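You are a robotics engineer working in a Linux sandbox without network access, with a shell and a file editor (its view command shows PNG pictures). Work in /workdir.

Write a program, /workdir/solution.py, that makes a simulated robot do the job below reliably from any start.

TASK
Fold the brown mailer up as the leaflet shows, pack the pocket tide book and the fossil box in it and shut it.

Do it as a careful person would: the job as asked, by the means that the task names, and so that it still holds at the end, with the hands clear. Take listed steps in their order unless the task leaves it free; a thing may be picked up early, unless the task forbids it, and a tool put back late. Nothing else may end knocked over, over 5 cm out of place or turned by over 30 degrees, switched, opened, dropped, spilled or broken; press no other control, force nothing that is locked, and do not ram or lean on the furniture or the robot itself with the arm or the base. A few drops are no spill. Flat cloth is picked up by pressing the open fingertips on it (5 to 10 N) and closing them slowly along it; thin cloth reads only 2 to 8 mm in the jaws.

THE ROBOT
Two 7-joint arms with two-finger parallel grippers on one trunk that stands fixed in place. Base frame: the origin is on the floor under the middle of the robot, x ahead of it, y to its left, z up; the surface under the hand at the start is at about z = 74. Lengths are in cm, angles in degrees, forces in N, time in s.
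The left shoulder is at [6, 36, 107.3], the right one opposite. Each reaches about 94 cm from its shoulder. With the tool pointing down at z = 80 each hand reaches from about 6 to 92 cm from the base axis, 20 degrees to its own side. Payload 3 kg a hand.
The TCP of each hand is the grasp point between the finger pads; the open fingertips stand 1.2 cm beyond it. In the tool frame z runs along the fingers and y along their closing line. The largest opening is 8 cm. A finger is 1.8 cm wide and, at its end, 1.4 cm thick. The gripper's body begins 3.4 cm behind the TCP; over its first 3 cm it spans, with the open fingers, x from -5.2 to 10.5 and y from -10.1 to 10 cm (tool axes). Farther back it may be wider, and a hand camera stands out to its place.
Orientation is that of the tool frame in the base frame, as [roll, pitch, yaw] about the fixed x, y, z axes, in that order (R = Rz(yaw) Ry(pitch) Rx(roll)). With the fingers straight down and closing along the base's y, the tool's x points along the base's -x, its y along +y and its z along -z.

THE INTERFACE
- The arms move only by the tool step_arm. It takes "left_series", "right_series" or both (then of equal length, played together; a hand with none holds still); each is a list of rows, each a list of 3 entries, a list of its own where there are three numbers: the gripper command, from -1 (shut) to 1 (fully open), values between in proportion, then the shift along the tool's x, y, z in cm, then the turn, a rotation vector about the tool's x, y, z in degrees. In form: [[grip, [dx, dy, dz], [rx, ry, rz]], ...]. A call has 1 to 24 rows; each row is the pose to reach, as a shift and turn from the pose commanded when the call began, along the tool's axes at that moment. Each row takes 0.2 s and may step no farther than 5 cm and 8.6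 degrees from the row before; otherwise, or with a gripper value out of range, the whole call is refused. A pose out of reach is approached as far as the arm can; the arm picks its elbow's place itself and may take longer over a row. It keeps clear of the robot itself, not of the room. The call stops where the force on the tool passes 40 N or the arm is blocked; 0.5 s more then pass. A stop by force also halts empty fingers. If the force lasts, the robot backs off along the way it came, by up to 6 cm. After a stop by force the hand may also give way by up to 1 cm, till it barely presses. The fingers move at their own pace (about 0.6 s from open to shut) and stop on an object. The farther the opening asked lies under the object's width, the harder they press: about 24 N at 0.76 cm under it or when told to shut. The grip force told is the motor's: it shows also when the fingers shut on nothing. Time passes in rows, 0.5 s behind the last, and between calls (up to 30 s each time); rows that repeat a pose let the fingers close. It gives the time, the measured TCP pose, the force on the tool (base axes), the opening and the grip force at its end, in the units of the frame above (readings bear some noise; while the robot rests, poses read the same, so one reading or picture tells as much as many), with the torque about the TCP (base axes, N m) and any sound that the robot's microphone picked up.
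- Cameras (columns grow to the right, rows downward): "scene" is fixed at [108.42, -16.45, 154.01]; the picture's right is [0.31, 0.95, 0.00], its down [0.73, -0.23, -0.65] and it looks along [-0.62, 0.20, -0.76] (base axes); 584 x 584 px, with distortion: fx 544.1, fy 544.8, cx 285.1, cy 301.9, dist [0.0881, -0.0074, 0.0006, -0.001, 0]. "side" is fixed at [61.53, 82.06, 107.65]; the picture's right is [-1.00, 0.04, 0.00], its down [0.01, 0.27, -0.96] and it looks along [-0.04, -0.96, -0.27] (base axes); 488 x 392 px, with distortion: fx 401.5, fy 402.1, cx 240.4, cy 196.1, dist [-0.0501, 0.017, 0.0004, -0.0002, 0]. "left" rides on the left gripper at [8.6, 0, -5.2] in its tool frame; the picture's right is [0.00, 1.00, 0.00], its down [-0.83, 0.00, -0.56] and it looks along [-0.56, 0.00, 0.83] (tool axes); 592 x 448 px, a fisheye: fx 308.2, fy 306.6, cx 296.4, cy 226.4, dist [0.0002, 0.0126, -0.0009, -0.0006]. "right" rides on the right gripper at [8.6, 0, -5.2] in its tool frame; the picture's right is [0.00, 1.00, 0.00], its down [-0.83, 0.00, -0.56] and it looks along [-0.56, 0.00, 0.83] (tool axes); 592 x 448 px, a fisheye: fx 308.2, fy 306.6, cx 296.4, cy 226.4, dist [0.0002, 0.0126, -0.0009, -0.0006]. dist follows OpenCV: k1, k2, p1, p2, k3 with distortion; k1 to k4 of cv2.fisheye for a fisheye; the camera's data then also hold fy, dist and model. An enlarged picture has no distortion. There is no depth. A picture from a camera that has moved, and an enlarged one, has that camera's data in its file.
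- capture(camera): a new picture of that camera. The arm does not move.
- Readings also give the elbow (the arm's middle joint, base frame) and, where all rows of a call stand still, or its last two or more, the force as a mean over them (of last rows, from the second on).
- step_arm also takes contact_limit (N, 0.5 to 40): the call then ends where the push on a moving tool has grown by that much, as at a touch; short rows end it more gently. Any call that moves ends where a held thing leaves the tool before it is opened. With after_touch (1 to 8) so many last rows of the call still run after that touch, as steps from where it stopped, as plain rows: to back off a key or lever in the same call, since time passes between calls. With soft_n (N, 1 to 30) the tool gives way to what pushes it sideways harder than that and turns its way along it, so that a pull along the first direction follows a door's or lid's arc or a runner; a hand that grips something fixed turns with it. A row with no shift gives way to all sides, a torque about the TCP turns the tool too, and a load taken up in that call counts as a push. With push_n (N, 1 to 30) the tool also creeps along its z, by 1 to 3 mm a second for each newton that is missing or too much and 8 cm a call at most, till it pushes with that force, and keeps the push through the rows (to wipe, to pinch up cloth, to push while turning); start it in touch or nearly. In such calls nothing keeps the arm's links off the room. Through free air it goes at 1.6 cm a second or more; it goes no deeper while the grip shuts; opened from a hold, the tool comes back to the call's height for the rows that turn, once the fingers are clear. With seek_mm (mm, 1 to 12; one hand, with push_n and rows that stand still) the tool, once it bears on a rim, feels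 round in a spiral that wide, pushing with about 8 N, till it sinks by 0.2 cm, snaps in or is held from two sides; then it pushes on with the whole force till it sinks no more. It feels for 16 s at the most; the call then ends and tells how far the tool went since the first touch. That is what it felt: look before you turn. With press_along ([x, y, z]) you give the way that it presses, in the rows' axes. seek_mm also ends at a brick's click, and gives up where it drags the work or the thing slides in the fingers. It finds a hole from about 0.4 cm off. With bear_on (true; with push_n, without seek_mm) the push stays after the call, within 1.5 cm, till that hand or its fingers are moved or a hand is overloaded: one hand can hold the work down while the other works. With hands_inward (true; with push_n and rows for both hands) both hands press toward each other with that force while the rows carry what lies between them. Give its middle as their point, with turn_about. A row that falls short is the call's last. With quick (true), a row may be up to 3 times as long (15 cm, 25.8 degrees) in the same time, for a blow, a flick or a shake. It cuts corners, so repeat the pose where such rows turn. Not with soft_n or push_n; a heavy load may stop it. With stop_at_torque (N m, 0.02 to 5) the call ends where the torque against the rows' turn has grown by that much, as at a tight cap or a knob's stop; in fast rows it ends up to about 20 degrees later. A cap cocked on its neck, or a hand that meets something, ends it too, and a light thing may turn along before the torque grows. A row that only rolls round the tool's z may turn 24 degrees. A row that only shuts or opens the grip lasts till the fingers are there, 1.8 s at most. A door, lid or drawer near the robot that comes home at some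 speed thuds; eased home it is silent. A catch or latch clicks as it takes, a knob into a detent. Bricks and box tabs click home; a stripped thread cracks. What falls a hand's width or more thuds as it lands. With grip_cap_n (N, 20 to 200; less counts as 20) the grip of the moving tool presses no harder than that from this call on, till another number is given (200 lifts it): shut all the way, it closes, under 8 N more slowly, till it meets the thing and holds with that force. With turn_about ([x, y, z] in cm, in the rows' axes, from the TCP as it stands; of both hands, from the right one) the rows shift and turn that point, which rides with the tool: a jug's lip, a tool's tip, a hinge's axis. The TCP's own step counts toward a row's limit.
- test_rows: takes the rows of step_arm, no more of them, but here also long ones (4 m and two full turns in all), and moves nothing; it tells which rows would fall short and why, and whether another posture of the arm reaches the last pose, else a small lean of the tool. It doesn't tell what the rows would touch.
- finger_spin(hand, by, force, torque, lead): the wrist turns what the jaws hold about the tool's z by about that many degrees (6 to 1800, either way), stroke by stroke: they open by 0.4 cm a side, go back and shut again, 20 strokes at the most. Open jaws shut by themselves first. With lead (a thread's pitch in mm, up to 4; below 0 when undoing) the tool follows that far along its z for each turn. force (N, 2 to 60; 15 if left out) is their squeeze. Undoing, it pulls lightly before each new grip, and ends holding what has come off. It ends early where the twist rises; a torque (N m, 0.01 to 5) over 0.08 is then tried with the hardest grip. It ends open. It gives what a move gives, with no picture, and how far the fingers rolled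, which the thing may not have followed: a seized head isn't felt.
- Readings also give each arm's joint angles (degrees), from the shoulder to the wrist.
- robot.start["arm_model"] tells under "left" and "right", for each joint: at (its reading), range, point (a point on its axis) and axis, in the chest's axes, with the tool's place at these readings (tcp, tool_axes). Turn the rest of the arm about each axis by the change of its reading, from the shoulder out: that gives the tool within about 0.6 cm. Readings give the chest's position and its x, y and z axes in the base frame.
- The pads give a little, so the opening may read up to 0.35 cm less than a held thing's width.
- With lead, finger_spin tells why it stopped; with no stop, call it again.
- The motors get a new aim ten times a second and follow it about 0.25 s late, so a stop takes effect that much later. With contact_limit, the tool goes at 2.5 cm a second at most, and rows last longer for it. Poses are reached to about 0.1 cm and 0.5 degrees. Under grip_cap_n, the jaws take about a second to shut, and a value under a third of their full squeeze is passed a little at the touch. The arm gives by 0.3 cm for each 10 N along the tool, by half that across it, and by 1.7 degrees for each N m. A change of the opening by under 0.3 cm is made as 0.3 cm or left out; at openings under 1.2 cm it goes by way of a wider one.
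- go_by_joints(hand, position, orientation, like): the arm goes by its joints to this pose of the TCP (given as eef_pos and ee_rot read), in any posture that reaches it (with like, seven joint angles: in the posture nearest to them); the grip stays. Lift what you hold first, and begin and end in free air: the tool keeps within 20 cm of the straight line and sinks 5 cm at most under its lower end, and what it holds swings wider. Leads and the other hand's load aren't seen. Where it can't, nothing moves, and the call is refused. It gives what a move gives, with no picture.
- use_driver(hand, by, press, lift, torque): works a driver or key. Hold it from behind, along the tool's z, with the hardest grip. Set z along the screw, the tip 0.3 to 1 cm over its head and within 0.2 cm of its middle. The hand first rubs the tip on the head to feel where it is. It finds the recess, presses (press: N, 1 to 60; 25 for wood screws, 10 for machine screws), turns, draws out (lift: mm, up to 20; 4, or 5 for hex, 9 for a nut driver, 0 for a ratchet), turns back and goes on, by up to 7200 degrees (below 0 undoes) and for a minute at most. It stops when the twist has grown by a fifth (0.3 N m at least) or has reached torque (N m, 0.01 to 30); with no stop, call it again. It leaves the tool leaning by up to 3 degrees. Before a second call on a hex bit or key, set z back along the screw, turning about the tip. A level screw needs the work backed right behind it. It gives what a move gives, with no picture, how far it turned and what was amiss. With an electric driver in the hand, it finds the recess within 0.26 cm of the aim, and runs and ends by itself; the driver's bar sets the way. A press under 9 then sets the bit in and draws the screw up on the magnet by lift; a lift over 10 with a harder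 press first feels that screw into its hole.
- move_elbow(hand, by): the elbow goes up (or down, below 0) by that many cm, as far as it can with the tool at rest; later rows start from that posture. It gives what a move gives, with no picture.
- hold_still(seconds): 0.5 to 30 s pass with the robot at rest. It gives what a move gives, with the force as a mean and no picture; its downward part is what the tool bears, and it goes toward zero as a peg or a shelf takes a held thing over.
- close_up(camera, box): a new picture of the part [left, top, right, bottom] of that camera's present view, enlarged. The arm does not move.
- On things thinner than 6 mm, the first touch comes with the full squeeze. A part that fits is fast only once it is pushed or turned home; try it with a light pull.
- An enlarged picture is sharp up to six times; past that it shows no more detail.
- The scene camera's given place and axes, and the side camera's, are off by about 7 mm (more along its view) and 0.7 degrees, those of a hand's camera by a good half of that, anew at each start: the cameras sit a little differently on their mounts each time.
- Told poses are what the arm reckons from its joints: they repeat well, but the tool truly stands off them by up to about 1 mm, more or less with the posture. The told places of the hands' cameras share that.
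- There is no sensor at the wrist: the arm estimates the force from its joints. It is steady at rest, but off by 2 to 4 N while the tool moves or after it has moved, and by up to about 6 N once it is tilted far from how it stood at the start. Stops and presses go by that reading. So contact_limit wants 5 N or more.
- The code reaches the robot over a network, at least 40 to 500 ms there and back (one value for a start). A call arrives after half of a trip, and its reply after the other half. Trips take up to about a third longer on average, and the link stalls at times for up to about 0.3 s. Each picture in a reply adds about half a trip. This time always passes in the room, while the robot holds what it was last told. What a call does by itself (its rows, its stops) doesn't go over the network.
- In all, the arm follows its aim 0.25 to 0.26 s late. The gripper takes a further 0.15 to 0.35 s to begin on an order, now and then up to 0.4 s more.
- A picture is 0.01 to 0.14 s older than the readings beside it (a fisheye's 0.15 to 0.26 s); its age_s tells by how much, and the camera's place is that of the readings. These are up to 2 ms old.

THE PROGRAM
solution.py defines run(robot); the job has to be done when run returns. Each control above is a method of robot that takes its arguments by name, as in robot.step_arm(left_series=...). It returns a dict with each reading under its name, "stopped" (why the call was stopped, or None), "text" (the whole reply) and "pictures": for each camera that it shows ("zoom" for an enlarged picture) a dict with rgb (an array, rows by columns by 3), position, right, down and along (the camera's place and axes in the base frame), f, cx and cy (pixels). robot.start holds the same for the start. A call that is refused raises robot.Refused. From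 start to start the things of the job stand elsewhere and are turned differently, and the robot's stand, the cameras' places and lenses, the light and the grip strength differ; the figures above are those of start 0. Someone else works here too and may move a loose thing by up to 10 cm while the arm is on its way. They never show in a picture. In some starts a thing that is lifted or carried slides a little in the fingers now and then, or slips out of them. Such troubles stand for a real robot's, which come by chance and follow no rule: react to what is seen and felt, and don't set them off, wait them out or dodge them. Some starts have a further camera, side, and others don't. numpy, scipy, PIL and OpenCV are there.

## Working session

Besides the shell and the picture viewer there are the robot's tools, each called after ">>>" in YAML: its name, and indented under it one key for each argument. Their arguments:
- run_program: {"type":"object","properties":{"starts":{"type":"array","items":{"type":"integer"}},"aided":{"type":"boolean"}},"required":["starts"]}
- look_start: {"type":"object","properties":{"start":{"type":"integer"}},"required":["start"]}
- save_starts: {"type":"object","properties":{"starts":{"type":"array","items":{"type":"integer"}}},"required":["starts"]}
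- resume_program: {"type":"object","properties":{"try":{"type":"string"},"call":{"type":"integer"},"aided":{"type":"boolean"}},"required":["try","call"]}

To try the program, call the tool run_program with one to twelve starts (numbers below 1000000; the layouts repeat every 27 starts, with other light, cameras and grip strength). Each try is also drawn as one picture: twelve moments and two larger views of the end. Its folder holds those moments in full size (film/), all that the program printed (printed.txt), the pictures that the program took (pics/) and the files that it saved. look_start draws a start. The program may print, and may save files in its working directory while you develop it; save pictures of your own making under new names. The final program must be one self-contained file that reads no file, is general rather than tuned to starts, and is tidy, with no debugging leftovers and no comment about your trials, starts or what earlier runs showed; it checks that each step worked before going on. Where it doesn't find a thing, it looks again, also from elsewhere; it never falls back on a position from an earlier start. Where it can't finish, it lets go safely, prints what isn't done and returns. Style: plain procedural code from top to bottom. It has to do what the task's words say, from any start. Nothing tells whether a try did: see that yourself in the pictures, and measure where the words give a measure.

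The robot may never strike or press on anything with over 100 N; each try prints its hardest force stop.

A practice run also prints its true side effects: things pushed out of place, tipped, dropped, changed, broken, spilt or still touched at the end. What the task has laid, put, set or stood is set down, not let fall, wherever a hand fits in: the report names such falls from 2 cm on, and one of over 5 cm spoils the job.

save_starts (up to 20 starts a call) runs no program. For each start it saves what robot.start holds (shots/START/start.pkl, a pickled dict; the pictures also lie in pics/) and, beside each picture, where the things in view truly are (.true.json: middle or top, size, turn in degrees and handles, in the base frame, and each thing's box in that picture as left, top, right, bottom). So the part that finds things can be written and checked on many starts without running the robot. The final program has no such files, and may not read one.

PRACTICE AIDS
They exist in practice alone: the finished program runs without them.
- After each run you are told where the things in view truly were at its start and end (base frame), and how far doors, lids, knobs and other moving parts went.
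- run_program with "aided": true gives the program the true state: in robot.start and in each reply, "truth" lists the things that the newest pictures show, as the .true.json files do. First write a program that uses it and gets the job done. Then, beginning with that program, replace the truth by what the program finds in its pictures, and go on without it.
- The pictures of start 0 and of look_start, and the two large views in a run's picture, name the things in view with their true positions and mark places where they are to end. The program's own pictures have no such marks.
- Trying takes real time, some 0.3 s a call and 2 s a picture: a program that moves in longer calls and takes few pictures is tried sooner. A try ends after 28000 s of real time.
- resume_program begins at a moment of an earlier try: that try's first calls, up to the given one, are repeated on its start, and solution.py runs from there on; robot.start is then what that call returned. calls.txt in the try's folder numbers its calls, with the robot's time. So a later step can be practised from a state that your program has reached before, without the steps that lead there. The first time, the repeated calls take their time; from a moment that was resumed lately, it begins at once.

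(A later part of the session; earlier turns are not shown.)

```bash
cd /workdir && ls && cat mk.sh pr.sh && cat dev/lib2.py
```

```text
__pycache__
dev
mk.sh
mont.py
pics
pr.sh
rep
runs
shots
solution.py
start0
tmp
#!/bin/bash
cd /workdir; cat "${@/#/dev/}" > solution.py; python3 -m py_compile solution.py
#!/bin/bash
cd /workdir; d=$(ls -d runs/* | sort -t/ -k2 -n | tail -1); echo $d; cat $d/log.txt | cut -c1-${1:-330}
import numpy as np, cv2, pickle
from PIL import Image
from scipy.spatial.transform import Rotation as Rot
np.set_printoptions(precision=2, suppress=True, linewidth=160)
HANDS=('left','right'); SIGN={'left':-1,'right':1}; OTHER={'left':'right','right':'left'}
ZZ=np.array([0,0,1.]); HALF=0.13
class S: pass
S.cmd={}; S.gap={}; S.last=None; S.truth={}; S.npic=0; S.ang={}
def print(*a):
    with open('log.txt','a') as f: f.write(' '.join(str(x) for x in a)+'\n')
def sd(a): return np.sin(np.radians(a))
def cd(a): return np.cos(np.radians(a))
def turn(axis,a): return Rot.from_rotvec(np.asarray(axis,float)*a,degrees=True).as_matrix()
def rect(a,b,c,d): return [(a,c),(b,c),(b,d),(a,d)]
PANELS={'floor':(None,(0,0),(0,0),0,rect(-8.8,8.8,-5.65,5.65)),
 'front wall':('floor',(0,-5.65),(0,-1),5.7,rect(-8.4,8.4,-11.35,-5.65)),
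 'back wall':('floor',(0,5.65),(0,1),5.85,rect(-8.4,8.4,5.65,11.5)),
 'lid':('back wall',(0,11.5),(0,1),10.85,rect(-7.6,7.6,11.5,22.35)),
 'tuck flap':('lid',(0,22.35),(0,1),5.1,rect(-7.1,7.1,22.35,27.45))}
for n,s in SIGN.items():
    PANELS[n+' outer wall']=('floor',(s*8.8,0),(s,0),5.85,None)
    PANELS[n+' wall top']=(n+' outer wall',(s*14.65,0),(s,0),0.7,None)
    PANELS[n+' inner wall']=(n+' wall top',(s*15.35,0),(s,0),5.65,None)
    PANELS[n+' front ear']=('front wall',(s*8.4,0),(s,0),5.1,None)
    PANELS[n+' back ear']=('back wall',(s*8.4,0),(s,0),5.1,None)
    PANELS[n+' lid wing']=('lid',(s*7.55,0),(s,0),5.05,None)
def panel_frame(name,ang):
    parent,c,out=PANELS[name][:3]
    if parent is None: return np.eye(3),np.zeros(3)
    R,t=panel_frame(parent,ang); c=np.array([*c,HALF]); Q=turn((out[1],-out[0],0),ang.get(name,0.))
    return R@Q,t+R@(c-Q@c)
def pose_of(r,h): return np.array(r[h+'_eef_pos'],float), Rot.from_euler('xyz',r[h+'_ee_rot'],degrees=True).as_matrix()
def note(r):
    for t in r.get('truth') or []:
        S.truth[t['name']]=t
        if 'now' in t: S.ang[t['name'].replace('brown mailer ','')]=t['now']
    return r
def init(robot):
    S.robot=robot; S.last=note(robot.start)
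    if 'left_eef_pos' not in S.last: S.last=robot.hold_still(seconds=0.5)
    for h in HANDS: S.cmd[h]=pose_of(S.last,h); S.gap[h]=min(8,S.last[h+'_finger_gap'])
def setframe():
    t=S.truth['brown mailer']; S.M=turn(ZZ,t['yaw']); S.C=np.array([t['centre'][0],t['centre'][1],74.0])
def loc(p): return S.M.T@(np.asarray(p,float)-S.C)
def tool(h,az,out=0,back=0):
    """camera azimuth (0 outward, -90 front, 90 back), lean outward and toward the lid"""
    s=SIGN[h]; x=np.array([s*cd(az),sd(az),0]); R=np.stack([x,np.cross(-ZZ,x),-ZZ],1)
    return turn((-back,s*out,0),1)@R
def at(p,R,gap,off=(0,0,1.2)): return np.asarray(p,float)-R@np.array(off,float),R,gap
def now(h): p,R=S.cmd[h]; return loc(p),S.M.T@R,S.gap[h]
def real(h): p,R=pose_of(S.last,h); return loc(p),S.M.T@R,S.last[h+'_finger_gap']
def lag(h): return real(h)[0]-now(h)[0]
def moved(q,d,gap=None): return q[0]+np.asarray(d,float),q[1],q[2] if gap is None else gap
def line(a,b,step=4.5,rot=8.0):
    rv=Rot.from_matrix(a[1].T@b[1]).as_rotvec(degrees=True)
    n=max(1,int(np.ceil(max(np.linalg.norm(b[0]-a[0])/step,np.linalg.norm(rv)/rot))))
    return [(a[0]+(b[0]-a[0])*t,a[1]@turn(rv,t),b[2]) for t in np.arange(1,n+1)/n]
def route(h,*stops):
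    """stops: pose or (pose, step)"""
    rows=[now(h)]
    for q in stops:
        q,step=q if len(q)==2 else (q,4.5)
        rows+=line(rows[-1],q,step)
    return rows[1:]
def play(paths,**kw):
    paths={h:[q for a,b in zip([now(h)]+list(v),v) for q in line(a,b,4.8,8.4)] for h,v in paths.items()}
    n=max(len(v) for v in paths.values())
    for h,v in paths.items():
        z=[q[0][2]+lowest(*q[1:]) for q in [now(h)]+v]
        for a,b in zip(z,z[1:]): assert b>-1.3 and (b>0.15 or a-b<0.3), f'{h} into desk {a} {b}'
    paths={h:[(S.C+S.M@p,S.M@R,g) for p,R,g in list(v)+[v[-1]]*(n-len(v))] for h,v in paths.items()}
    m=int(np.ceil(n/np.ceil(n/24))); i=0
    while i<n:
        a={}
        for h,v in paths.items():
            p0,R0=S.cmd[h]
            a[h+'_series']=[[float(np.clip(g/4-1,-1,1)),(R0.T@(p-p0)).tolist(),Rot.from_matrix(R0.T@R).as_rotvec(degrees=True).tolist()] for p,R,g in v[i:i+m]]
        r=S.last=note(S.robot.step_arm(**a,**kw))
        for h,v in paths.items():
            p,R,S.gap[h]=v[i:i+m][-1]; S.cmd[h]=(p,R)
        for h in HANDS:
            if r['stopped'] or h+' hand out of reach' in r['text']: S.cmd[h]=pose_of(r,h)
        extra=[l for l in r['text'].split('\n') if not l.startswith(('left_','right_','clock','chest','left joints','right joints','stops so far'))]
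        if extra: print('  !!',*extra)
        if r['stopped'] and 'left the tool' in r['text']:
            i+=int(r['text'].split('stopped in row ')[1].split()[0]); r['stopped']=None; continue
        if r['stopped']: break
        i+=m
    return r
def go(h,*stops,**kw): return play({h:route(h,*stops)},**kw)
def rep(tag,hands='lr'):
    print(f'{tag} t={S.last["clock"]:.0f}',*[f'| {h[0]} lag{lag(h).round(2)} F{(S.M.T@S.last[h+"_wrist_force"]).round(0)} g{S.last[h+"_finger_gap"]}' for h in HANDS if h[0] in hands])
SHORT={'left':'L','right':'R','front':'f','back':'b','outer':'o','inner':'i','ear':'E','flap':'','wing':'W'}
def sname(n): return ''.join(SHORT.get(w,w) for w in n.replace('brown mailer ','').replace(' wall','').replace('lid wing','wing').split())
def look(tag,*cams,frame=False,need=()):
    tr={}
    for cam in cams or ['scene']:
        r=note(S.robot.capture(camera=cam)); p=r['pictures'][cam]
        Image.fromarray(p['rgb']).save(f'p{S.npic:02d}_{tag}.png'); S.npic+=1
        tr.update({t['name']:t for t in r.get('truth') or []})
        if type(S.robot).__module__=='sim': break
    for n in need:
        if 'brown mailer '+n not in tr:
            c,out,L=PANELS[n][1:4]; m=np.array([*c,0.])+np.array([*out,0])*L/2
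            if c[1]==0 and ('ear' in n or 'wing' in n): m[1]={'f':-8.4,'b':8.4,'l':17}[n.split()[1][0]]
            Q,t=panel_frame(n,S.ang); d=S.C+S.M@(t+Q@m)-p['position']; x,y=[p[k]+p['f']*(d@p[a])/(d@p['along']) for k,a in(('cx','right'),('cy','down'))]
            r=note(S.robot.close_up(camera=cam,box=[int(x-25),int(y-25),int(x+25),int(y+25)])); tr.update({t['name']:t for t in r.get('truth') or []})
    tr=list(tr.values())
    s=' '.join(f"{sname(t['name'])}={t['now']:.0f}" for t in sorted(tr,key=lambda t:t['name']) if 'now' in t and abs(t['now'])>1.5)
    for t in tr:
        if t['name']=='brown mailer':
            s=f"M{loc(t['centre'])} y{t['yaw']} t{t['tilt']} "+s
            if frame: setframe()
    if frame: s+=' ?'+','.join(sname(n) for n in need if 'brown mailer '+n not in [t['name'] for t in tr])
    print(f'  [{S.npic-1} {tag}]',s)
def finger_points(gap,sides=(-1,1)):
    return np.array([(a*np.interp(k,[0,3.3],[0.9,1.05]),s*(gap/2+b*np.interp(k,[0,3.3],[1.4,2.6])),1.2-k) for s in sides for a in(-1,1) for b in(0,1) for k in np.linspace(0,4.6,47)])
def against(panel,ang,point,normal,R,gap,overlap,sides):
    """tool pose whose finger lies on the back of a panel and reaches `overlap` past its edge at `point`"""
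    Q,t=panel_frame(panel,ang); n=np.array([*normal,0.]); side=np.cross(ZZ,n)
    P=finger_points(gap,sides)@(Q.T@R).T; tips=P[::47]; r=P@n
    shift=-overlap-(tips@n).min(); P=P[r+shift<=0]; top=P[:,2].max()
    touch=np.average(P@side,weights=np.exp((P[:,2]-top)/0.3))
    return t+Q@(np.array([*point,0.])+n*shift-side*touch-ZZ*top),R,gap
def sweep(h,hinge,keys,a0,a1,normal,panel=None,sides=(-1,1),ang=None,step=5):
    """keys: rows of angle, u, v, overlap, gap, az, out, back"""
    K=np.array(keys,float); rows=[]
    for a in np.linspace(a0,a1,int(np.ceil(abs(a1-a0)/step))+1):
        u,v,o,g,*e=[np.interp(a,K[:,0],k) for k in K[:,1:].T]
        for o in np.linspace(o,0,20):
            q=against(panel or hinge,{**(ang or {}),hinge:a},(u,v),normal,tool(h,*e),g,o,sides)
            if q[0][2]+lowest(*q[1:])>0.2: break
        rows+=line(rows[-1],q) if rows else [q]
    return rows
def finger(h,az,toward):
    """which finger of a hand at this azimuth stands toward the given direction"""
    return (int(np.sign(tool(h,az)[:2,1]@toward)),)
def lowest(R,gap): return (finger_points(gap)@R.T)[:,2].min()
def stand(p,R,gap):
    """pose with the middle of the lowest fingertip corners at p"""
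    P=finger_points(gap)@R.T; return np.asarray(p,float)-P[P[:,2]<P[:,2].min()+0.02].mean(0),R,gap
def press(h,p,R,gap=8,force=19,high=4):
    q=stand(p,R,gap); go(h,moved(q,ZZ*high),(moved(q,ZZ*0.4),1.3),(moved(q,-ZZ*force/28),0.12)); rep('press',h[0])
def lift(h,dz=8,gap=None): go(h,moved(now(h),ZZ*dz,gap))
def pry(h,c,out,r,R,top,pre=0.45,give=0.4,gap=5,watch=None,stages=(),creep=0.15):
    O=np.array([*out,0.]); side=np.sign(R[:,1]@O); off=np.array([0,side*gap/2,1.2]); P=lambda p: at(p,R,gap,off)
    p=np.array([*c,0.])+O*(r+0.7)
    go(h,P(p+ZZ*3),(P(p+ZZ*0.45),1.3),(P(p+ZZ*0.45),1.3),(P(p-ZZ*0.11),0.09))
    tip=lambda: real(h)[0]+real(h)[1]@off
    z=tip()[2]-0.03; rep(f'desk z={z:.2f}',h[0])
    go(h,P(p+ZZ*z),(P(p-O*1.0+ZZ*z),0.14))
    rep(f'edge {tip()}')
    c=tip()-O*(r+give-0.1); c[2]=HALF
    Q=lambda a,pr: P(c+(O*cd(a)+ZZ*sd(a))*(r-pr)+(ZZ*cd(a)-O*sd(a))*(z-HALF))
    n=int(max(top/4,np.radians(top)*r/0.8)); rows=route(h,(Q(0,pre),0.2))+[Q(0,pre)]
    for i,a in enumerate(np.linspace(0,top,n+1)[1:]):
        rows.append(Q(a,pre+creep*min(1,(i+1)/5)))
        if i in stages: play({h:rows}); rows=[]; rep(f'a{a:.0f}'); watch()
    play({h:rows})
    bear=lag(h)@(O*cd(top)+ZZ*sd(top)); rep(f'pried bear={bear:.2f}')
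    if watch: watch()
    play({h:[Q(top,x) for x in (pre/2,-give/2,-0.8,-1.4)]})
    return bear>pre/3
```

```bash
cd /workdir && cat dev/sB.py dev/sE.py dev/t.py; ls dev rep
```

```text
def seq(h,sw,*s,cam='scene'):
    for a,b in zip(s,s[1:]):
        r=play({h:sw(a,b)+sw(b,b)}); rep(f'a{b}'); look(f'a{b}',cam)
        if r['stopped']: return
def park(h,v=0,z=16): return at((SIGN[h]*22,v,z),tool(h,0,15),8)
def clear(*hands,up=6):
    play({h:route(h,(moved(now(h),ZZ*up),2),park(h)) for h in hands})
def see(tag,*need):
    look(tag,'scene',frame=True,need=need)
    if S.truth['brown mailer']['tilt']>1: S.C=S.C-S.M@np.array([0,5.65*(1-cd(S.truth['brown mailer']['tilt'])),0])
FRONT=[(15,-4,-11.35,0.9,8,0,0,-28),(25,-4,-11.35,1.0,8,0,0,-28),(60,-4,-11.35,1.4,6,0,0,-20),(100,-4,-11.35,1.4,4,0,0,-10),(160,-4,-11.35,1.4,4,0,0,0)]
def raise_front():
    h='left'; o='right'; w=lambda: look('w',h)
    go(h,at((-8,-11,10),tool(h,0,0,-2.5),8))
    press(o,(4,12,0.26),tool(o,0,24),force=22)
    pry(h,(-3,5.65),(0,-1),17,tool(h,0,0,-2.5),48,pre=0.35,give=0.35,gap=8); w()
    if S.ang['back wall']<4: return
    look('f',h,frame=True); b=S.ang['back wall']
    S.C=S.C-S.M@np.array([0,5.65*(1-cd(b)),0])
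    sw=lambda a,b: sweep(h,'front wall',FRONT,a,b,(0,-1),sides=finger(h,0,(0,-1)))
    D=17*cd(b)-11.3-17*sd(b)*sd(28)/cd(28)-0.1; a0=np.clip(np.degrees(np.arccos(D*cd(28)/5.7))-28,20,35)
    q=sw(a0,a0)[0]; print('a0',a0,'low',q[0][2]+lowest(*q[1:]))
    go(h,moved(q,(0,-2.5,5)),(moved(q,(0,-2.5,0)),1.5),(q,0.6)); w()
    lift(o,3); press(o,(4.5,5.7,0.26),tool(o,0,24),force=24,high=3); w()
    seq(h,sw,a0,98,40,cam=h)
    go(h,moved(now(h),(0,-1,0)))
    clear(h,o); see('B1')
BACK=[(5,-7.1,24,1.6,8,-70,40,0),(45,-7.1,24,2.0,8,-50,40,0),(100,-7.1,24,2.2,8,-20,40,0)]
def raise_back():
    h='left'; o='right'
    press(o,(9.5,-3,0.26),tool(o,-90,0,0),force=22,high=8); look('h','scene',frame=True,need=['back wall']); a0=S.ang['back wall']
    sw=lambda a,b: sweep(h,'back wall',BACK,a,b,(-1,0),panel='tuck flap',sides=finger(h,-45,(-1,0)))
    q=sw(a0-1,a0-1)[0]; print('low',q[0][2]+lowest(*q[1:]))
    go(h,moved(q,(-3,0,7)),(moved(q,(-3,0,0)),1.5),(q,0.6)); look('u')
    seq(h,sw,a0-1,45,95,45)
    go(h,moved(now(h),(-4,0,0))); clear(h,o); see('C1','front wall','back wall')
OVERF=[(40,4,-11.35,1.0,6,0,0,-15),(60,4,-11.35,1.0,6,0,0,-15),(110,4,-11.35,2.6,4,0,0,0),(130,4,-11.35,1.8,4,0,0,0),(160,4,-11.35,1.5,4,0,0,0)]
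def hold_flap(o): press(o,(SIGN[o]*16.5,0,0.26),tool(o,0,20),force=28,high=8)
def settle(h,q,n=3):
    """bring the real tool, not just its aim, to q"""
    for i in range(n):
        d=q[0]-real(h)[0]; go(h,(moved(now(h),d*min(1.2,0.5/max(np.linalg.norm(d),1e-6))),0.15))
    rep(f'settled {(q[0]-real(h)[0]).round(2)}')
def over_front(top=149):
    h='left'; a0=S.ang['front wall']
    sw=lambda a,b: sweep(h,'front wall',OVERF,a,b,(0,-1),sides=finger(h,0,(0,-1)))
    q=sw(a0,a0)[0]
    go(h,moved(q,(0,-2,8)),(moved(q,(0,-2,0)),1.5),(q,0.6))
    seq(h,sw,a0,top); settle(h,now(h)); S.robot.hold_still(seconds=10); look('p',need=['front wall']); seq(h,sw,top,75)
    go(h,moved(now(h),(0,-1,0))); clear(h); see('B2','front wall','back wall')
OVERB=[(40,-2,27.45,2,3,90,10,0),(100,-2,27.45,2,3,90,10,10),(106,0,27.45,2,3,90,5,25),(114,2,27.45,12,3,90,0,20),(135,2,27.45,17.5,3,90,0,15),(160,2,27.45,18,3,90,0,0)]
def over_back(top=149):
    h='left'; a0=S.ang['back wall']
    sw=lambda a,b: sweep(h,'back wall',OVERB,a,b,(0,1),panel='tuck flap',step=4)
    q=sw(a0,a0)[0]
    go(h,moved(now(h),(0,0,14)),moved(q,(-14,2,6)),moved(q,(0,2,6)),(moved(q,(0,2,0)),1.5),(q,0.6))
    seq(h,sw,a0,top); settle(h,now(h)); S.robot.hold_still(seconds=10); look('p',need=['back wall','lid']); play({h:sw(top,114)})
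    q=now(h); go(h,moved(q,(0,4,0)),moved(q,(0,12,4)),moved(q,(-22,12,4))); clear(h,up=0); see('C2','front wall','back wall','lid')
NUDGE=[(40,3,-11.35,1.5,0.5,0,0,-15),(100,3,-11.35,1.5,0.5,0,0,-5)]
def nudge_front(h):
    a0=S.ang['front wall']; sw=lambda a,b: sweep(h,'front wall',NUDGE,a,b,(0,-1),sides=finger(h,0,(0,-1)))
    q=sw(a0,a0)[0]; go(h,moved(q,(0,-2,8)),(moved(q,(0,-2,0)),1.5),(q,0.6))
    seq(h,sw,a0,93,78); go(h,moved(now(h),(0,-1,0))); clear(h)
def nudge_back():
    h='left'; a0=S.ang['back wall']; sw=lambda a,b: sweep(h,'back wall',OVERB,a,b,(0,1),panel='tuck flap',step=4)
    q=sw(a0,a0)[0]; go(h,moved(now(h),(0,0,14)),moved(q,(-14,2,6)),moved(q,(0,2,6)),(moved(q,(0,2,0)),1.5),(q,0.6))
    seq(h,sw,a0,96,82); q=now(h); go(h,(moved(q,(0,1,6)),2),moved(q,(-22,1,6))); clear(h,up=0)
def ear(h,end,top=175):
    s=SIGN[h]; name=f'{h} {end} ear'; a0=S.ang.get(name,0); ang={w:S.ang[w] for w in('front wall','back wall')}
    if end=='front':
        keys=[(0,s*12.6,-11,3.5,2,-160,0,-10),(80,s*12.6,-11,3.2,2,-90,0,-5),(180,s*12.6,-11,3.2,2,-90,0,0)]; sides=finger(h,-160,(0,-1)); n=(0,-1); way=(0,-0.8,0); off=(0,0,7)
    else:
        keys=[(0,s*13.7,11,2.9,7.5,12,31,0),(20,s*13.0,11,2.9,6,5,31,0),(60,s*12.6,11,2.7,3.5,-45,16,-14),(105,s*12.6,11,2.4,3,-90,0,-8),(180,s*12.6,11,2.4,3,-90,0,-8)]; sides=finger(h,0,(0,1)); n=(0,1); way=(0,1.0,0); off=(s*6,0,3)
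    sw=lambda a,b: sweep(h,name,keys,a,b,n,sides=sides,ang=ang,step=7)
    q=sw(a0,a0)[0]; pre=moved(q,way)
    go(h,moved(pre,off),(pre,1.5),(q,0.6))
    seq(h,sw,a0,45,90,135,top,80)
    go(h,moved(now(h),(s*0.7,0,0)),(moved(now(h),(s*0.7,0,7)),2)); see(end+' ear',name,'front wall','back wall')
def ears(h):
    ear(h,'back'); go(h,park(h,-4)); ear(h,'front'); go(h,park(h,-4))

def resume(robot,*need):
    init(robot); S.ang={}
    r=note(robot.capture(camera='scene')); setframe(); see('r',*need)
def hold_wall(o,u=5.2,lean=32,force=16):
    s=SIGN[o]; a=S.ang['front wall']; R=tool(o,0,lean); z=4.3
    q=at((s*u,-5.65-z*cd(a)/sd(a),z),R,3.0); p=(q[0]*[1,0,1]+[0,-5.65-z*cd(86)/sd(86),0],R,0)
    go(o,moved(q,(s*4,0,7)),(moved(q,(s*1.5,0,2.5)),2.5),(q,1.2),moved(q,(0,0,0),0),moved(q,(0,0,0),0))
    go(o,(p,0.3),(moved(p,-ZZ*force/30),0.15)); rep('held',o[0])
def let_wall(o):
    s=SIGN[o]; q=real(o); q=(q[0],now(o)[1],0)
    go(o,(q,0.3),moved(q,(0,0,0),3),moved(q,(0,0,0),3),(moved(q,(s*3,0,5),3),2)); go(o,park(o))
def raise_side(h,pivot,v=-0.4):
    o=OTHER[h]; s=SIGN[h]; q0=now(o); dz=lag(o)[2]; top=np.degrees(4.3/(21+pivot)); c=np.array([-s*pivot,0,0])
    def tipped(t): Q=turn((0,-s,0),top*t); return c+Q@(q0[0]-c)+ZZ*dz*min(1,t*4),Q@q0[1],0
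    def P(u,z,lean,g): return at((s*u,v,z),tool(h,-90,lean),g,(0,finger(h,-90,(s,0))[0]*g/2,1.2))
    def E(a,over): return P(8.8+12.2*cd(a)-over*sd(30),0.13+12.2*sd(a)-over*cd(30),30,5)
    A=np.linspace(0,1,8); q=P(20.1,1.5,30,5); go(h,moved(q,(s*3.5,0,6)),(moved(q,(s*3.5,0,0)),1.5))
    play({o:[tipped(t) for t in A]}); rep('tilt'); look('t','scene',need=[h+' inner wall']); print(S.truth[f'brown mailer {h} inner wall'].get('handles'))
    go(h,(q,0.6))
    play({o:[tipped(1-t) for t in A],h:[E(19+8*t,2.5-0.4*t) for t in A]}); rep('down'); look('d')
    play({h:[E(a,np.interp(a,[27,60],[2.1,1.6])) for a in np.linspace(27,60,8)]+[P(8.93+10.4*cd(a),10.4*sd(a)+0.13,min(30,92-a),5) for a in np.linspace(62,94,7)]}); rep('90'); look('u')
    go(h,(moved(now(h),(s*2,0,3.5)),1),(moved(now(h),(s*8,0,3.5)),2)); see('free',h+' outer wall',h+' wall top',h+' inner wall')
def roll_side(h,v=-0.4,G=4):
    s=SIGN[h]; inner=finger(h,-90,(-s,0))[0]; R=tool(h,-90); a0=S.ang[h+' outer wall']
    T=lambda u,z,g: at((s*(u+g/2),v,z),R,g)
    B=lambda a: at((s*(8.8+9.9*cd(a)),v,9.9*sd(a)),tool(h,-90,np.interp(a,[60,100],[25,0])),G,(0,inner*(G/2+1.4),1.2))
    q=B(a0-3); go(h,moved(q,(s*2.5,0,5)),(moved(q,(s*2.5,0,0)),1.5),(q,0.8))
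    play({h:[B(a) for a in np.linspace(a0,104,12)]}); rep('up'); look('u')
    for k in ([(7.0,9.2,G),(6.3,8.3,G),(5.9,7.3,G)],[(5.7,6.4,G),(5.7,5.6,G)],[(5.7,5.1,G),(5.7,4.5,G)],[(5.7,4.0,G),(5.7,3.4,G)],[(5.7,2.8,3.5),(5.7,2.2,3.5),(5.7,1.8,3.5)],[(6.2,1.8,3.0)]*2,[(6.7,1.9,2.4)]*2,[(7.2,2.0,1.8)]*2,[(7.7,2.1,1.2)]*2,[(8.4,2.1,0)]*6):
        r=play({h:[T(*x) for x in k]}); rep(f'{k[-1]}'); look('over')
        if r['stopped']: return
    go(h,moved(now(h),(0,0,0),3),moved(now(h),(0,0,0),3),(moved(now(h),(0,0,7),3),2)); look('rolled',h)
def local(robot):
    init(robot); setframe(); play({h:route(h,park(h)) for h in HANDS}); hold_wall('right'); see('a'); raise_side('left',21); roll_side('left')
def run(robot):
    resume(robot,'front wall','back wall'); S.gap['right']=8
    over_back(); go('left',park('left',-4)); ears('left')
    clear('right'); see('x','front wall','back wall'); hold_flap('left'); ears('right'); clear('left'); see('D','front wall','back wall')
    hold_flap('right'); nudge_front('left'); nudge_back(); clear('right'); see('N','front wall','back wall')
    hold_wall('right'); see('a'); raise_side('left',21); roll_side('left')
dev:
cam.py
e1.py
e10.py
e11.py
e12.py
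e13.py
e14.py
e15.py
e16.py
e2.py
e3.py
e4.py
e5.py
e6.py
e7.py
e8.py
e9.py
lib0.py
lib1.py
lib2.py
sB.py
sE.py
t.py

rep:
arms.py
go.py
sim.py
t0.py
```

```bash
cd /workdir && ls runs | tail -5; ls runs/049_start0; cat runs/049_start0/log.txt | cut -c1-260; 
```

```text
045_start0
046_start0
047_start0
048_start0
049_start0
calls.txt
film
film.png
log.txt
p00_r.png
p01_a149.png
p02_p.png
p03_C2.png
p04_a45.png
p05_a90.png
p06_a135.png
p07_a175.png
p08_a80.png
p09_back ear.png
p10_a45.png
p11_front ear.png
p12_x.png
p13_a45.png
p14_a90.png
p15_a135.png
p16_a175.png
p17_a80.png
p18_back ear.png
p19_a45.png
p20_front ear.png
p21_D.png
p22_a93.png
p23_a78.png
p24_a96.png
p25_a82.png
p26_N.png
p27_a.png
p28_t.png
p29_d.png
p30_u.png
p31_free.png
p32_u.png
p33_over.png
p34_over.png
p35_over.png
p36_over.png
p37_over.png
p38_over.png
p39_over.png
p40_over.png
p41_over.png
p42_over.png
p43_rolled.png
pics
printed.txt
solution.py
  [0 r] M[0.  0.  0.2] y-100.0 t0 b=40 f=89 LfE=-15 RfE=-15 ?
a149 t=145 | l lag[-0.04  0.15  0.74] F[-2.  1. 16.] g2.94 | r lag[-0.    0.01  0.  ] F[ 0. -3. 26.] g8.01
  [1 a149] M[0.  0.  0.1] y-100.0 t0 b=142 f=89 LbE=-10 lid=2 RbE=-10 RfE=-15
settled [-0.06 -0.23  0.17] t=150 | l lag[0.04 0.42 0.52] F[ 4.  7. 11.] g2.97 | r lag[-0.    0.01  0.  ] F[ 0. -4. 26.] g8.01
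  [2 p] M[-0.1  -0.02  0.1 ] y-100.0 t0 b=152 f=89 LbE=-45 RbE=-45 RfE=-15
  [3 C2] M[-0.08 -0.12  0.2 ] y-100.0 t0 b=91 f=89 RbE=-23 RfE=-15 ?lid
a45 t=179 | l lag[-0.11  0.01 -0.02] F[0. 1. 0.] g4.51 | r lag[ 0.14  0.07 -0.03] F[ 6. -1. 25.] g8.01
  [4 a45] M[0.18 0.13 0.2 ] y-100.0 t0 LbE=42 LfE=-15 RbE=-23 RfE=-15
a90 t=183 | l lag[-0.11  0.06 -0.01] F[ 0. -1. -0.] g3.08 | r lag[ 0.13  0.06 -0.03] F[ 6. -1. 25.] g8.01
  [5 a90] M[0.18 0.13 0.2 ] y-100.0 t0 b=91 f=88 LbE=88 LfE=-15 RbE=-23 RfE=-15
a135 t=186 | l lag[-0.09  0.01 -0.06] F[-0. -2. -1.] g3.08 | r lag[ 0.13  0.06 -0.03] F[ 6. -1. 25.] g8.01
  [6 a135] M[0.18 0.13 0.2 ] y-100.0 t0 b=86 f=88 LbE=130 LfE=-15 RbE=-23 RfE=-15
a175 t=190 | l lag[-0.09 -0.08 -0.03] F[ 0. -3. -0.] g3.08 | r lag[ 0.13  0.06 -0.03] F[ 6. -1. 25.] g8.01
  [7 a175] M[0.18 0.13 0.2 ] y-100.0 t0 b=73 f=88 LbE=162 LfE=-15 RbE=-23 RfE=-15
a80 t=194 | l lag[-0.11  0.04 -0.01] F[ 0. -0. -0.] g3.36 | r lag[ 0.13  0.06 -0.03] F[ 6. -1. 25.] g8.01
  [8 a80] M[0.18 0.13 0.2 ] y-100.0 t0 b=73 f=88 LbE=88 LfE=-15 RbE=-23 RfE=-15
  [9 back ear] M[0.18 0.13 0.2 ] y-100.0 t0 f=88 LbE=88 LfE=-15 RbE=-23 RfE=-15 ?b
  !! stopped in row 12 (left hand): the force on the tool passed its limit at 48 N (the readings are from after the stop); the commanded pose is now the measured one
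  !! stopped in row 2 (left hand): the force on the tool passed its limit at 56 N (the readings are from after the stop); the commanded pose is now the measured one
a45 t=208 | l lag[0. 0. 0.] F[ 0. -1. -0.] g1.99 | r lag[0. 0. 0.] F[ 3. -0.  0.] g8.01
  [10 a45] M[0.08 0.12 0.2 ] y-100.0 t0 f=92 LbE=88 LfE=-10 RbE=-23 RfE=-15
  [11 front ear] M[-0.02  0.1   0.2 ] y-100.0 t0 LbE=88 LfE=-11 RbE=-23 RfE=-15 ?f,b
  [12 x] M[0.  0.  0.2] y-100.0 t0 LbE=88 LfE=-11 RbE=-23 RfE=-15 ?f,b
press t=226 | l lag[0.04 0.04 0.96] F[ 2. -8. 23.] g7.98
a45 t=232 | l lag[0.04 0.05 0.96] F[ 1. -8. 23.] g7.98 | r lag[-0.09  0.02  0.03] F[ 3.  3. -1.] g4.51
  [13 a45] M[0.  0.  0.3] y-100.0 t1 b=92 LbE=88 LfE=-11 RbE=27 RfE=-15
a90 t=237 | l lag[0.04 0.05 0.96] F[ 2. -7. 23.] g7.98 | r lag[-0.04 -0.01 -0.04] F[ 4. -1. -2.] g3.11
  [14 a90] M[0.  0.  0.3] y-100.0 t1 b=86 LbE=88 LfE=-11 RbE=92 RfE=-15
a135 t=240 | l lag[0.04 0.06 0.96] F[ 2. -7. 23.] g7.98 | r lag[-0.04 -0.04  0.03] F[ 3.  0. -0.] g3.11
  [15 a135] M[0.  0.  0.2] y-100.0 t0 b=80 f=89 LbE=88 LfE=-11 RbE=140 RfE=-15
a175 t=243 | l lag[0.04 0.06 0.96] F[ 2. -7. 23.] g7.98 | r lag[0.   0.   0.01] F[ 1. -0.  0.] g3.11
  [16 a175] M[0.  0.  0.2] y-100.0 t0 b=68 f=89 LbE=88 LfE=-11 RbE=171
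a80 t=248 | l lag[0.04 0.06 0.96] F[ 2. -7. 23.] g7.98 | r lag[-0.07 -0.01  0.02] F[ 1.  1. -1.] g3.39
  [17 a80] M[0.  0.  0.2] y-100.0 t0 b=68 f=89 LbE=88 LfE=-11 RbE=92 RfE=-15
  [18 back ear] M[0.  0.  0.2] y-100.0 t0 b=68 LbE=88 LfE=-11 RbE=92 RfE=-15 ?f
  !! stopped in row 11 (right hand): the force on the tool passed its limit at 47 N (the readings are from after the stop); the commanded pose is now the measured one
  !! stopped in row 2 (right hand): the force on the tool passed its limit at 61 N (the readings are from after the stop); the commanded pose is now the measured one
a45 t=263 | l lag[0. 0. 0.] F[ 2. -0.  2.] g7.94 | r lag[0. 0. 0.] F[ 1.  1. -2.] g2.03
  [19 a45] M[-0.02  0.1   0.2 ] y-100.0 t0 f=89 LbE=88 LfE=-11 RbE=92 RfE=-13
  [20 front ear] M[-0.02  0.1   0.2 ] y-100.0 t0 f=89 LbE=88 LfE=-11 RbE=92 RfE=-13 ?b
  [21 D] M[0.  0.  0.2] y-100.0 t0 LbE=88 LfE=-11 RfE=-13 ?f,b
press t=280 | r lag[0.07 0.09 1.  ] F[ 5.  0. 24.] g8.01
a93 t=285 | l lag[ 0.05 -0.07 -0.06] F[-0. -3. -1.] g0.49 | r lag[0.07 0.09 1.  ] F[ 5.  0. 24.] g8.01
  [22 a93] M[-0.02  0.1   0.2 ] y-100.0 t0 b=69 f=115 LbE=88 LfE=-11 RbE=92 RfE=-13
a78 t=287 | l lag[0.06 0.02 0.  ] F[ 1. -3. -0.] g0.49 | r lag[0.06 0.09 1.  ] F[ 6.  0. 24.] g8.01
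  [23 a78] M[-0.02  0.1   0.2 ] y-100.0 t0 b=69 f=103 LbE=88 LfE=-11 RbE=92 RfE=-13
a96 t=302 | l lag[ 0.04  0.   -0.01] F[ 0.  0. -1.] g3.01 | r lag[0.06 0.09 1.  ] F[ 5.  0. 24.] g8.01
  [24 a96] M[-0.02  0.1   0.2 ] y-100.0 t0 b=92 f=89 lid=5 RbE=92 RfE=-13
a82 t=304 | l lag[ 0.13 -0.04 -0.03] F[ 0. -0. -1.] g3.01 | r lag[0.06 0.09 1.  ] F[ 5.  0. 24.] g8.01
  [25 a82] M[-0.02  0.1   0.2 ] y-100.0 t0 b=92 f=89 RbE=92 RfE=-13
  [26 N] M[0.  0.  0.2] y-100.0 t0 LbE=88 LfE=-11 RfE=-13 ?f,b
held t=322 | r lag[0.   0.09 0.55] F[ 3. -1. 14.] g0.28
  [27 a] M[ 0.03 -0.2   0.2 ] y-100.0 t0 b=91 f=90 LbE=88 LfE=-11 RbE=92 RfE=-13 ?
tilt t=330 | l lag[0.01 0.02 0.  ] F[ 2. -0. -1.] g4.93 | r lag[-0.02  0.05  0.07] F[ 2. -2. -1.] g0.28
  [28 t] M[0.  0.  1.8] y-100.0 t8 b=90 f=84 LfE=-11 RbE=92 RfE=-13 Ro=3
[[54.0, 23.9, 77.8]]
down t=334 | l lag[-0.06 -0.02 -0.02] F[-0. -0. -2.] g4.97 | r lag[-0.01  0.11  0.58] F[ 1. -0. 11.] g0.28
  [29 d] M[-0.1  -0.02  0.2 ] y-100.0 t0 b=90 f=90 LbE=88 LfE=-17 Li=9 Lo=18 Ltop=10 RbE=92 RfE=-13
90 t=341 | l lag[-0.07  0.01  0.05] F[-2. -0. -0.] g5.0 | r lag[0.03 0.11 0.58] F[ 1. -2. 10.] g0.28
  [30 u] M[0.  0.  0.2] y-100.0 t0 f=90 LbE=89 Li=12 Lo=83 Ltop=15 RbE=92 RfE=-13
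  [31 free] M[0.  0.  0.2] y-100.0 t0 b=90 f=90 LbE=88 Lo=40 Ltop=2 RbE=92 RfE=-13 ?
up t=351 | l lag[-0.08 -0.02  0.08] F[-3. -1. -0.] g3.88 | r lag[0.03 0.13 0.54] F[ 1. -0. 10.] g0.28
  [32 u] M[-0.02  0.1   0.2 ] y-100.0 t0 f=90 LbE=90 LfE=-68 Li=12 Lo=90 Ltop=25 RbE=92 RfE=-13
(5.9, 7.3, 4) t=353 | l lag[-0.01 -0.05  0.04] F[-2. -2.  1.] g3.92 | r lag[0.05 0.11 0.53] F[ 1. -0. 10.] g0.28
  [33 over] M[0.  0.  0.1] y-100.0 t0 b=90 f=90 LbE=90 LfE=-68 Li=12 Lo=90 Ltop=65 RbE=92 RfE=-13
(5.7, 5.6, 4) t=355 | l lag[-0.05 -0.03  0.14] F[-1.  0.  1.] g3.95 | r lag[0.05 0.12 0.53] F[ 2. -1. 12.] g0.28
  [34 over] M[0.  0.  0.1] y-100.0 t0 b=90 f=90 LbE=89 LfE=-64 Li=10 Lo=88 Ltop=92 RbE=92 RfE=-13
(5.7, 4.5, 4) t=357 | l lag[ 0.07 -0.06  0.17] F[0. 0. 2.] g3.95 | r lag[0.05 0.12 0.53] F[ 2. -1. 12.] g0.28
  [35 over] M[0.  0.  0.1] y-100.0 t0 b=90 f=90 LbE=89 LfE=-64 Li=21 Lo=88 Ltop=99 RbE=92 RfE=-13
(5.7, 3.4, 4) t=358 | l lag[ 0.07 -0.1   0.11] F[ 1. -1.  2.] g3.95 | r lag[0.05 0.12 0.53] F[ 1. -0. 10.] g0.28
  [36 over] M[0.  0.  0.1] y-100.0 t0 b=90 f=90 LbE=89 LfE=-65 Li=37 Lo=88 Ltop=99 RbE=92 RfE=-13
(5.7, 1.8, 3.5) t=360 | l lag[0.01 0.   0.07] F[ 1. -0.  1.] g3.5 | r lag[0.05 0.12 0.52] F[ 2. -1. 10.] g0.28
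  [37 over] M[0.  0.  0.1] y-100.0 t0 b=90 f=90 LbE=89 LfE=-66 Li=52 Lo=89 Ltop=98 RbE=92 RfE=-13
(6.2, 1.8, 3.0) t=362 | l lag[ 0.01 -0.03  0.07] F[ 2. -0. -1.] g3.04 | r lag[0.05 0.12 0.52] F[ 1. -1. 10.] g0.28
  [38 over] M[0.  0.  0.1] y-100.0 t0 b=90 f=90 LbE=89 LfE=-67 Li=57 Lo=89 Ltop=98 RbE=92 RfE=-13
(6.7, 1.9, 2.4) t=364 | l lag[ 0.06 -0.04  0.  ] F[ 3. -0. -1.] g2.45 | r lag[0.05 0.12 0.52] F[ 2. -1. 11.] g0.28
  [39 over] M[0.  0.  0.2] y-100.0 t0 b=90 f=90 LbE=89 LfE=-70 Li=62 Lo=89 Ltop=98 RbE=92 RfE=-13
(7.2, 2.0, 1.8) t=366 | l lag[ 0.02 -0.08  0.03] F[ 3. -1. -1.] g2.17 | r lag[-0.02  0.12  0.52] F[-0. -1. 12.] g0.28
  [40 over] M[-0.1  -0.02  0.2 ] y-100.0 t0 b=90 f=90 LbE=89 LfE=-70 Li=71 Lo=89 Ltop=92 RbE=92 RfE=-13
(7.7, 2.1, 1.2) t=369 | l lag[-0.02 -0.08  0.08] F[ 0. -1. -1.] g1.61 | r lag[-0.02  0.12  0.52] F[ 1. -0. 10.] g0.28
  [41 over] M[-0.1  -0.02  0.2 ] y-100.0 t0 b=90 f=90 LbE=90 LfE=-71 Li=96 Lo=89 Ltop=75 RbE=92 RfE=-13
(8.4, 2.1, 0) t=371 | l lag[-0.13 -0.05  0.11] F[-3.  1. -1.] g0.91 | r lag[0.06 0.13 0.49] F[ 3. -1. 12.] g0.28
  [42 over] M[0.  0.  0.2] y-100.0 t0 b=90 f=90 LbE=90 LfE=-73 Li=110 Lo=90 Ltop=70 RbE=92 RfE=-13
  [43 rolled] M[0.  0.  0.1] y-100.0 t0 f=90 LbE=90 LfE=-69 Li=109 Lo=90 Ltop=70 RbE=92 RfE=-13
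```

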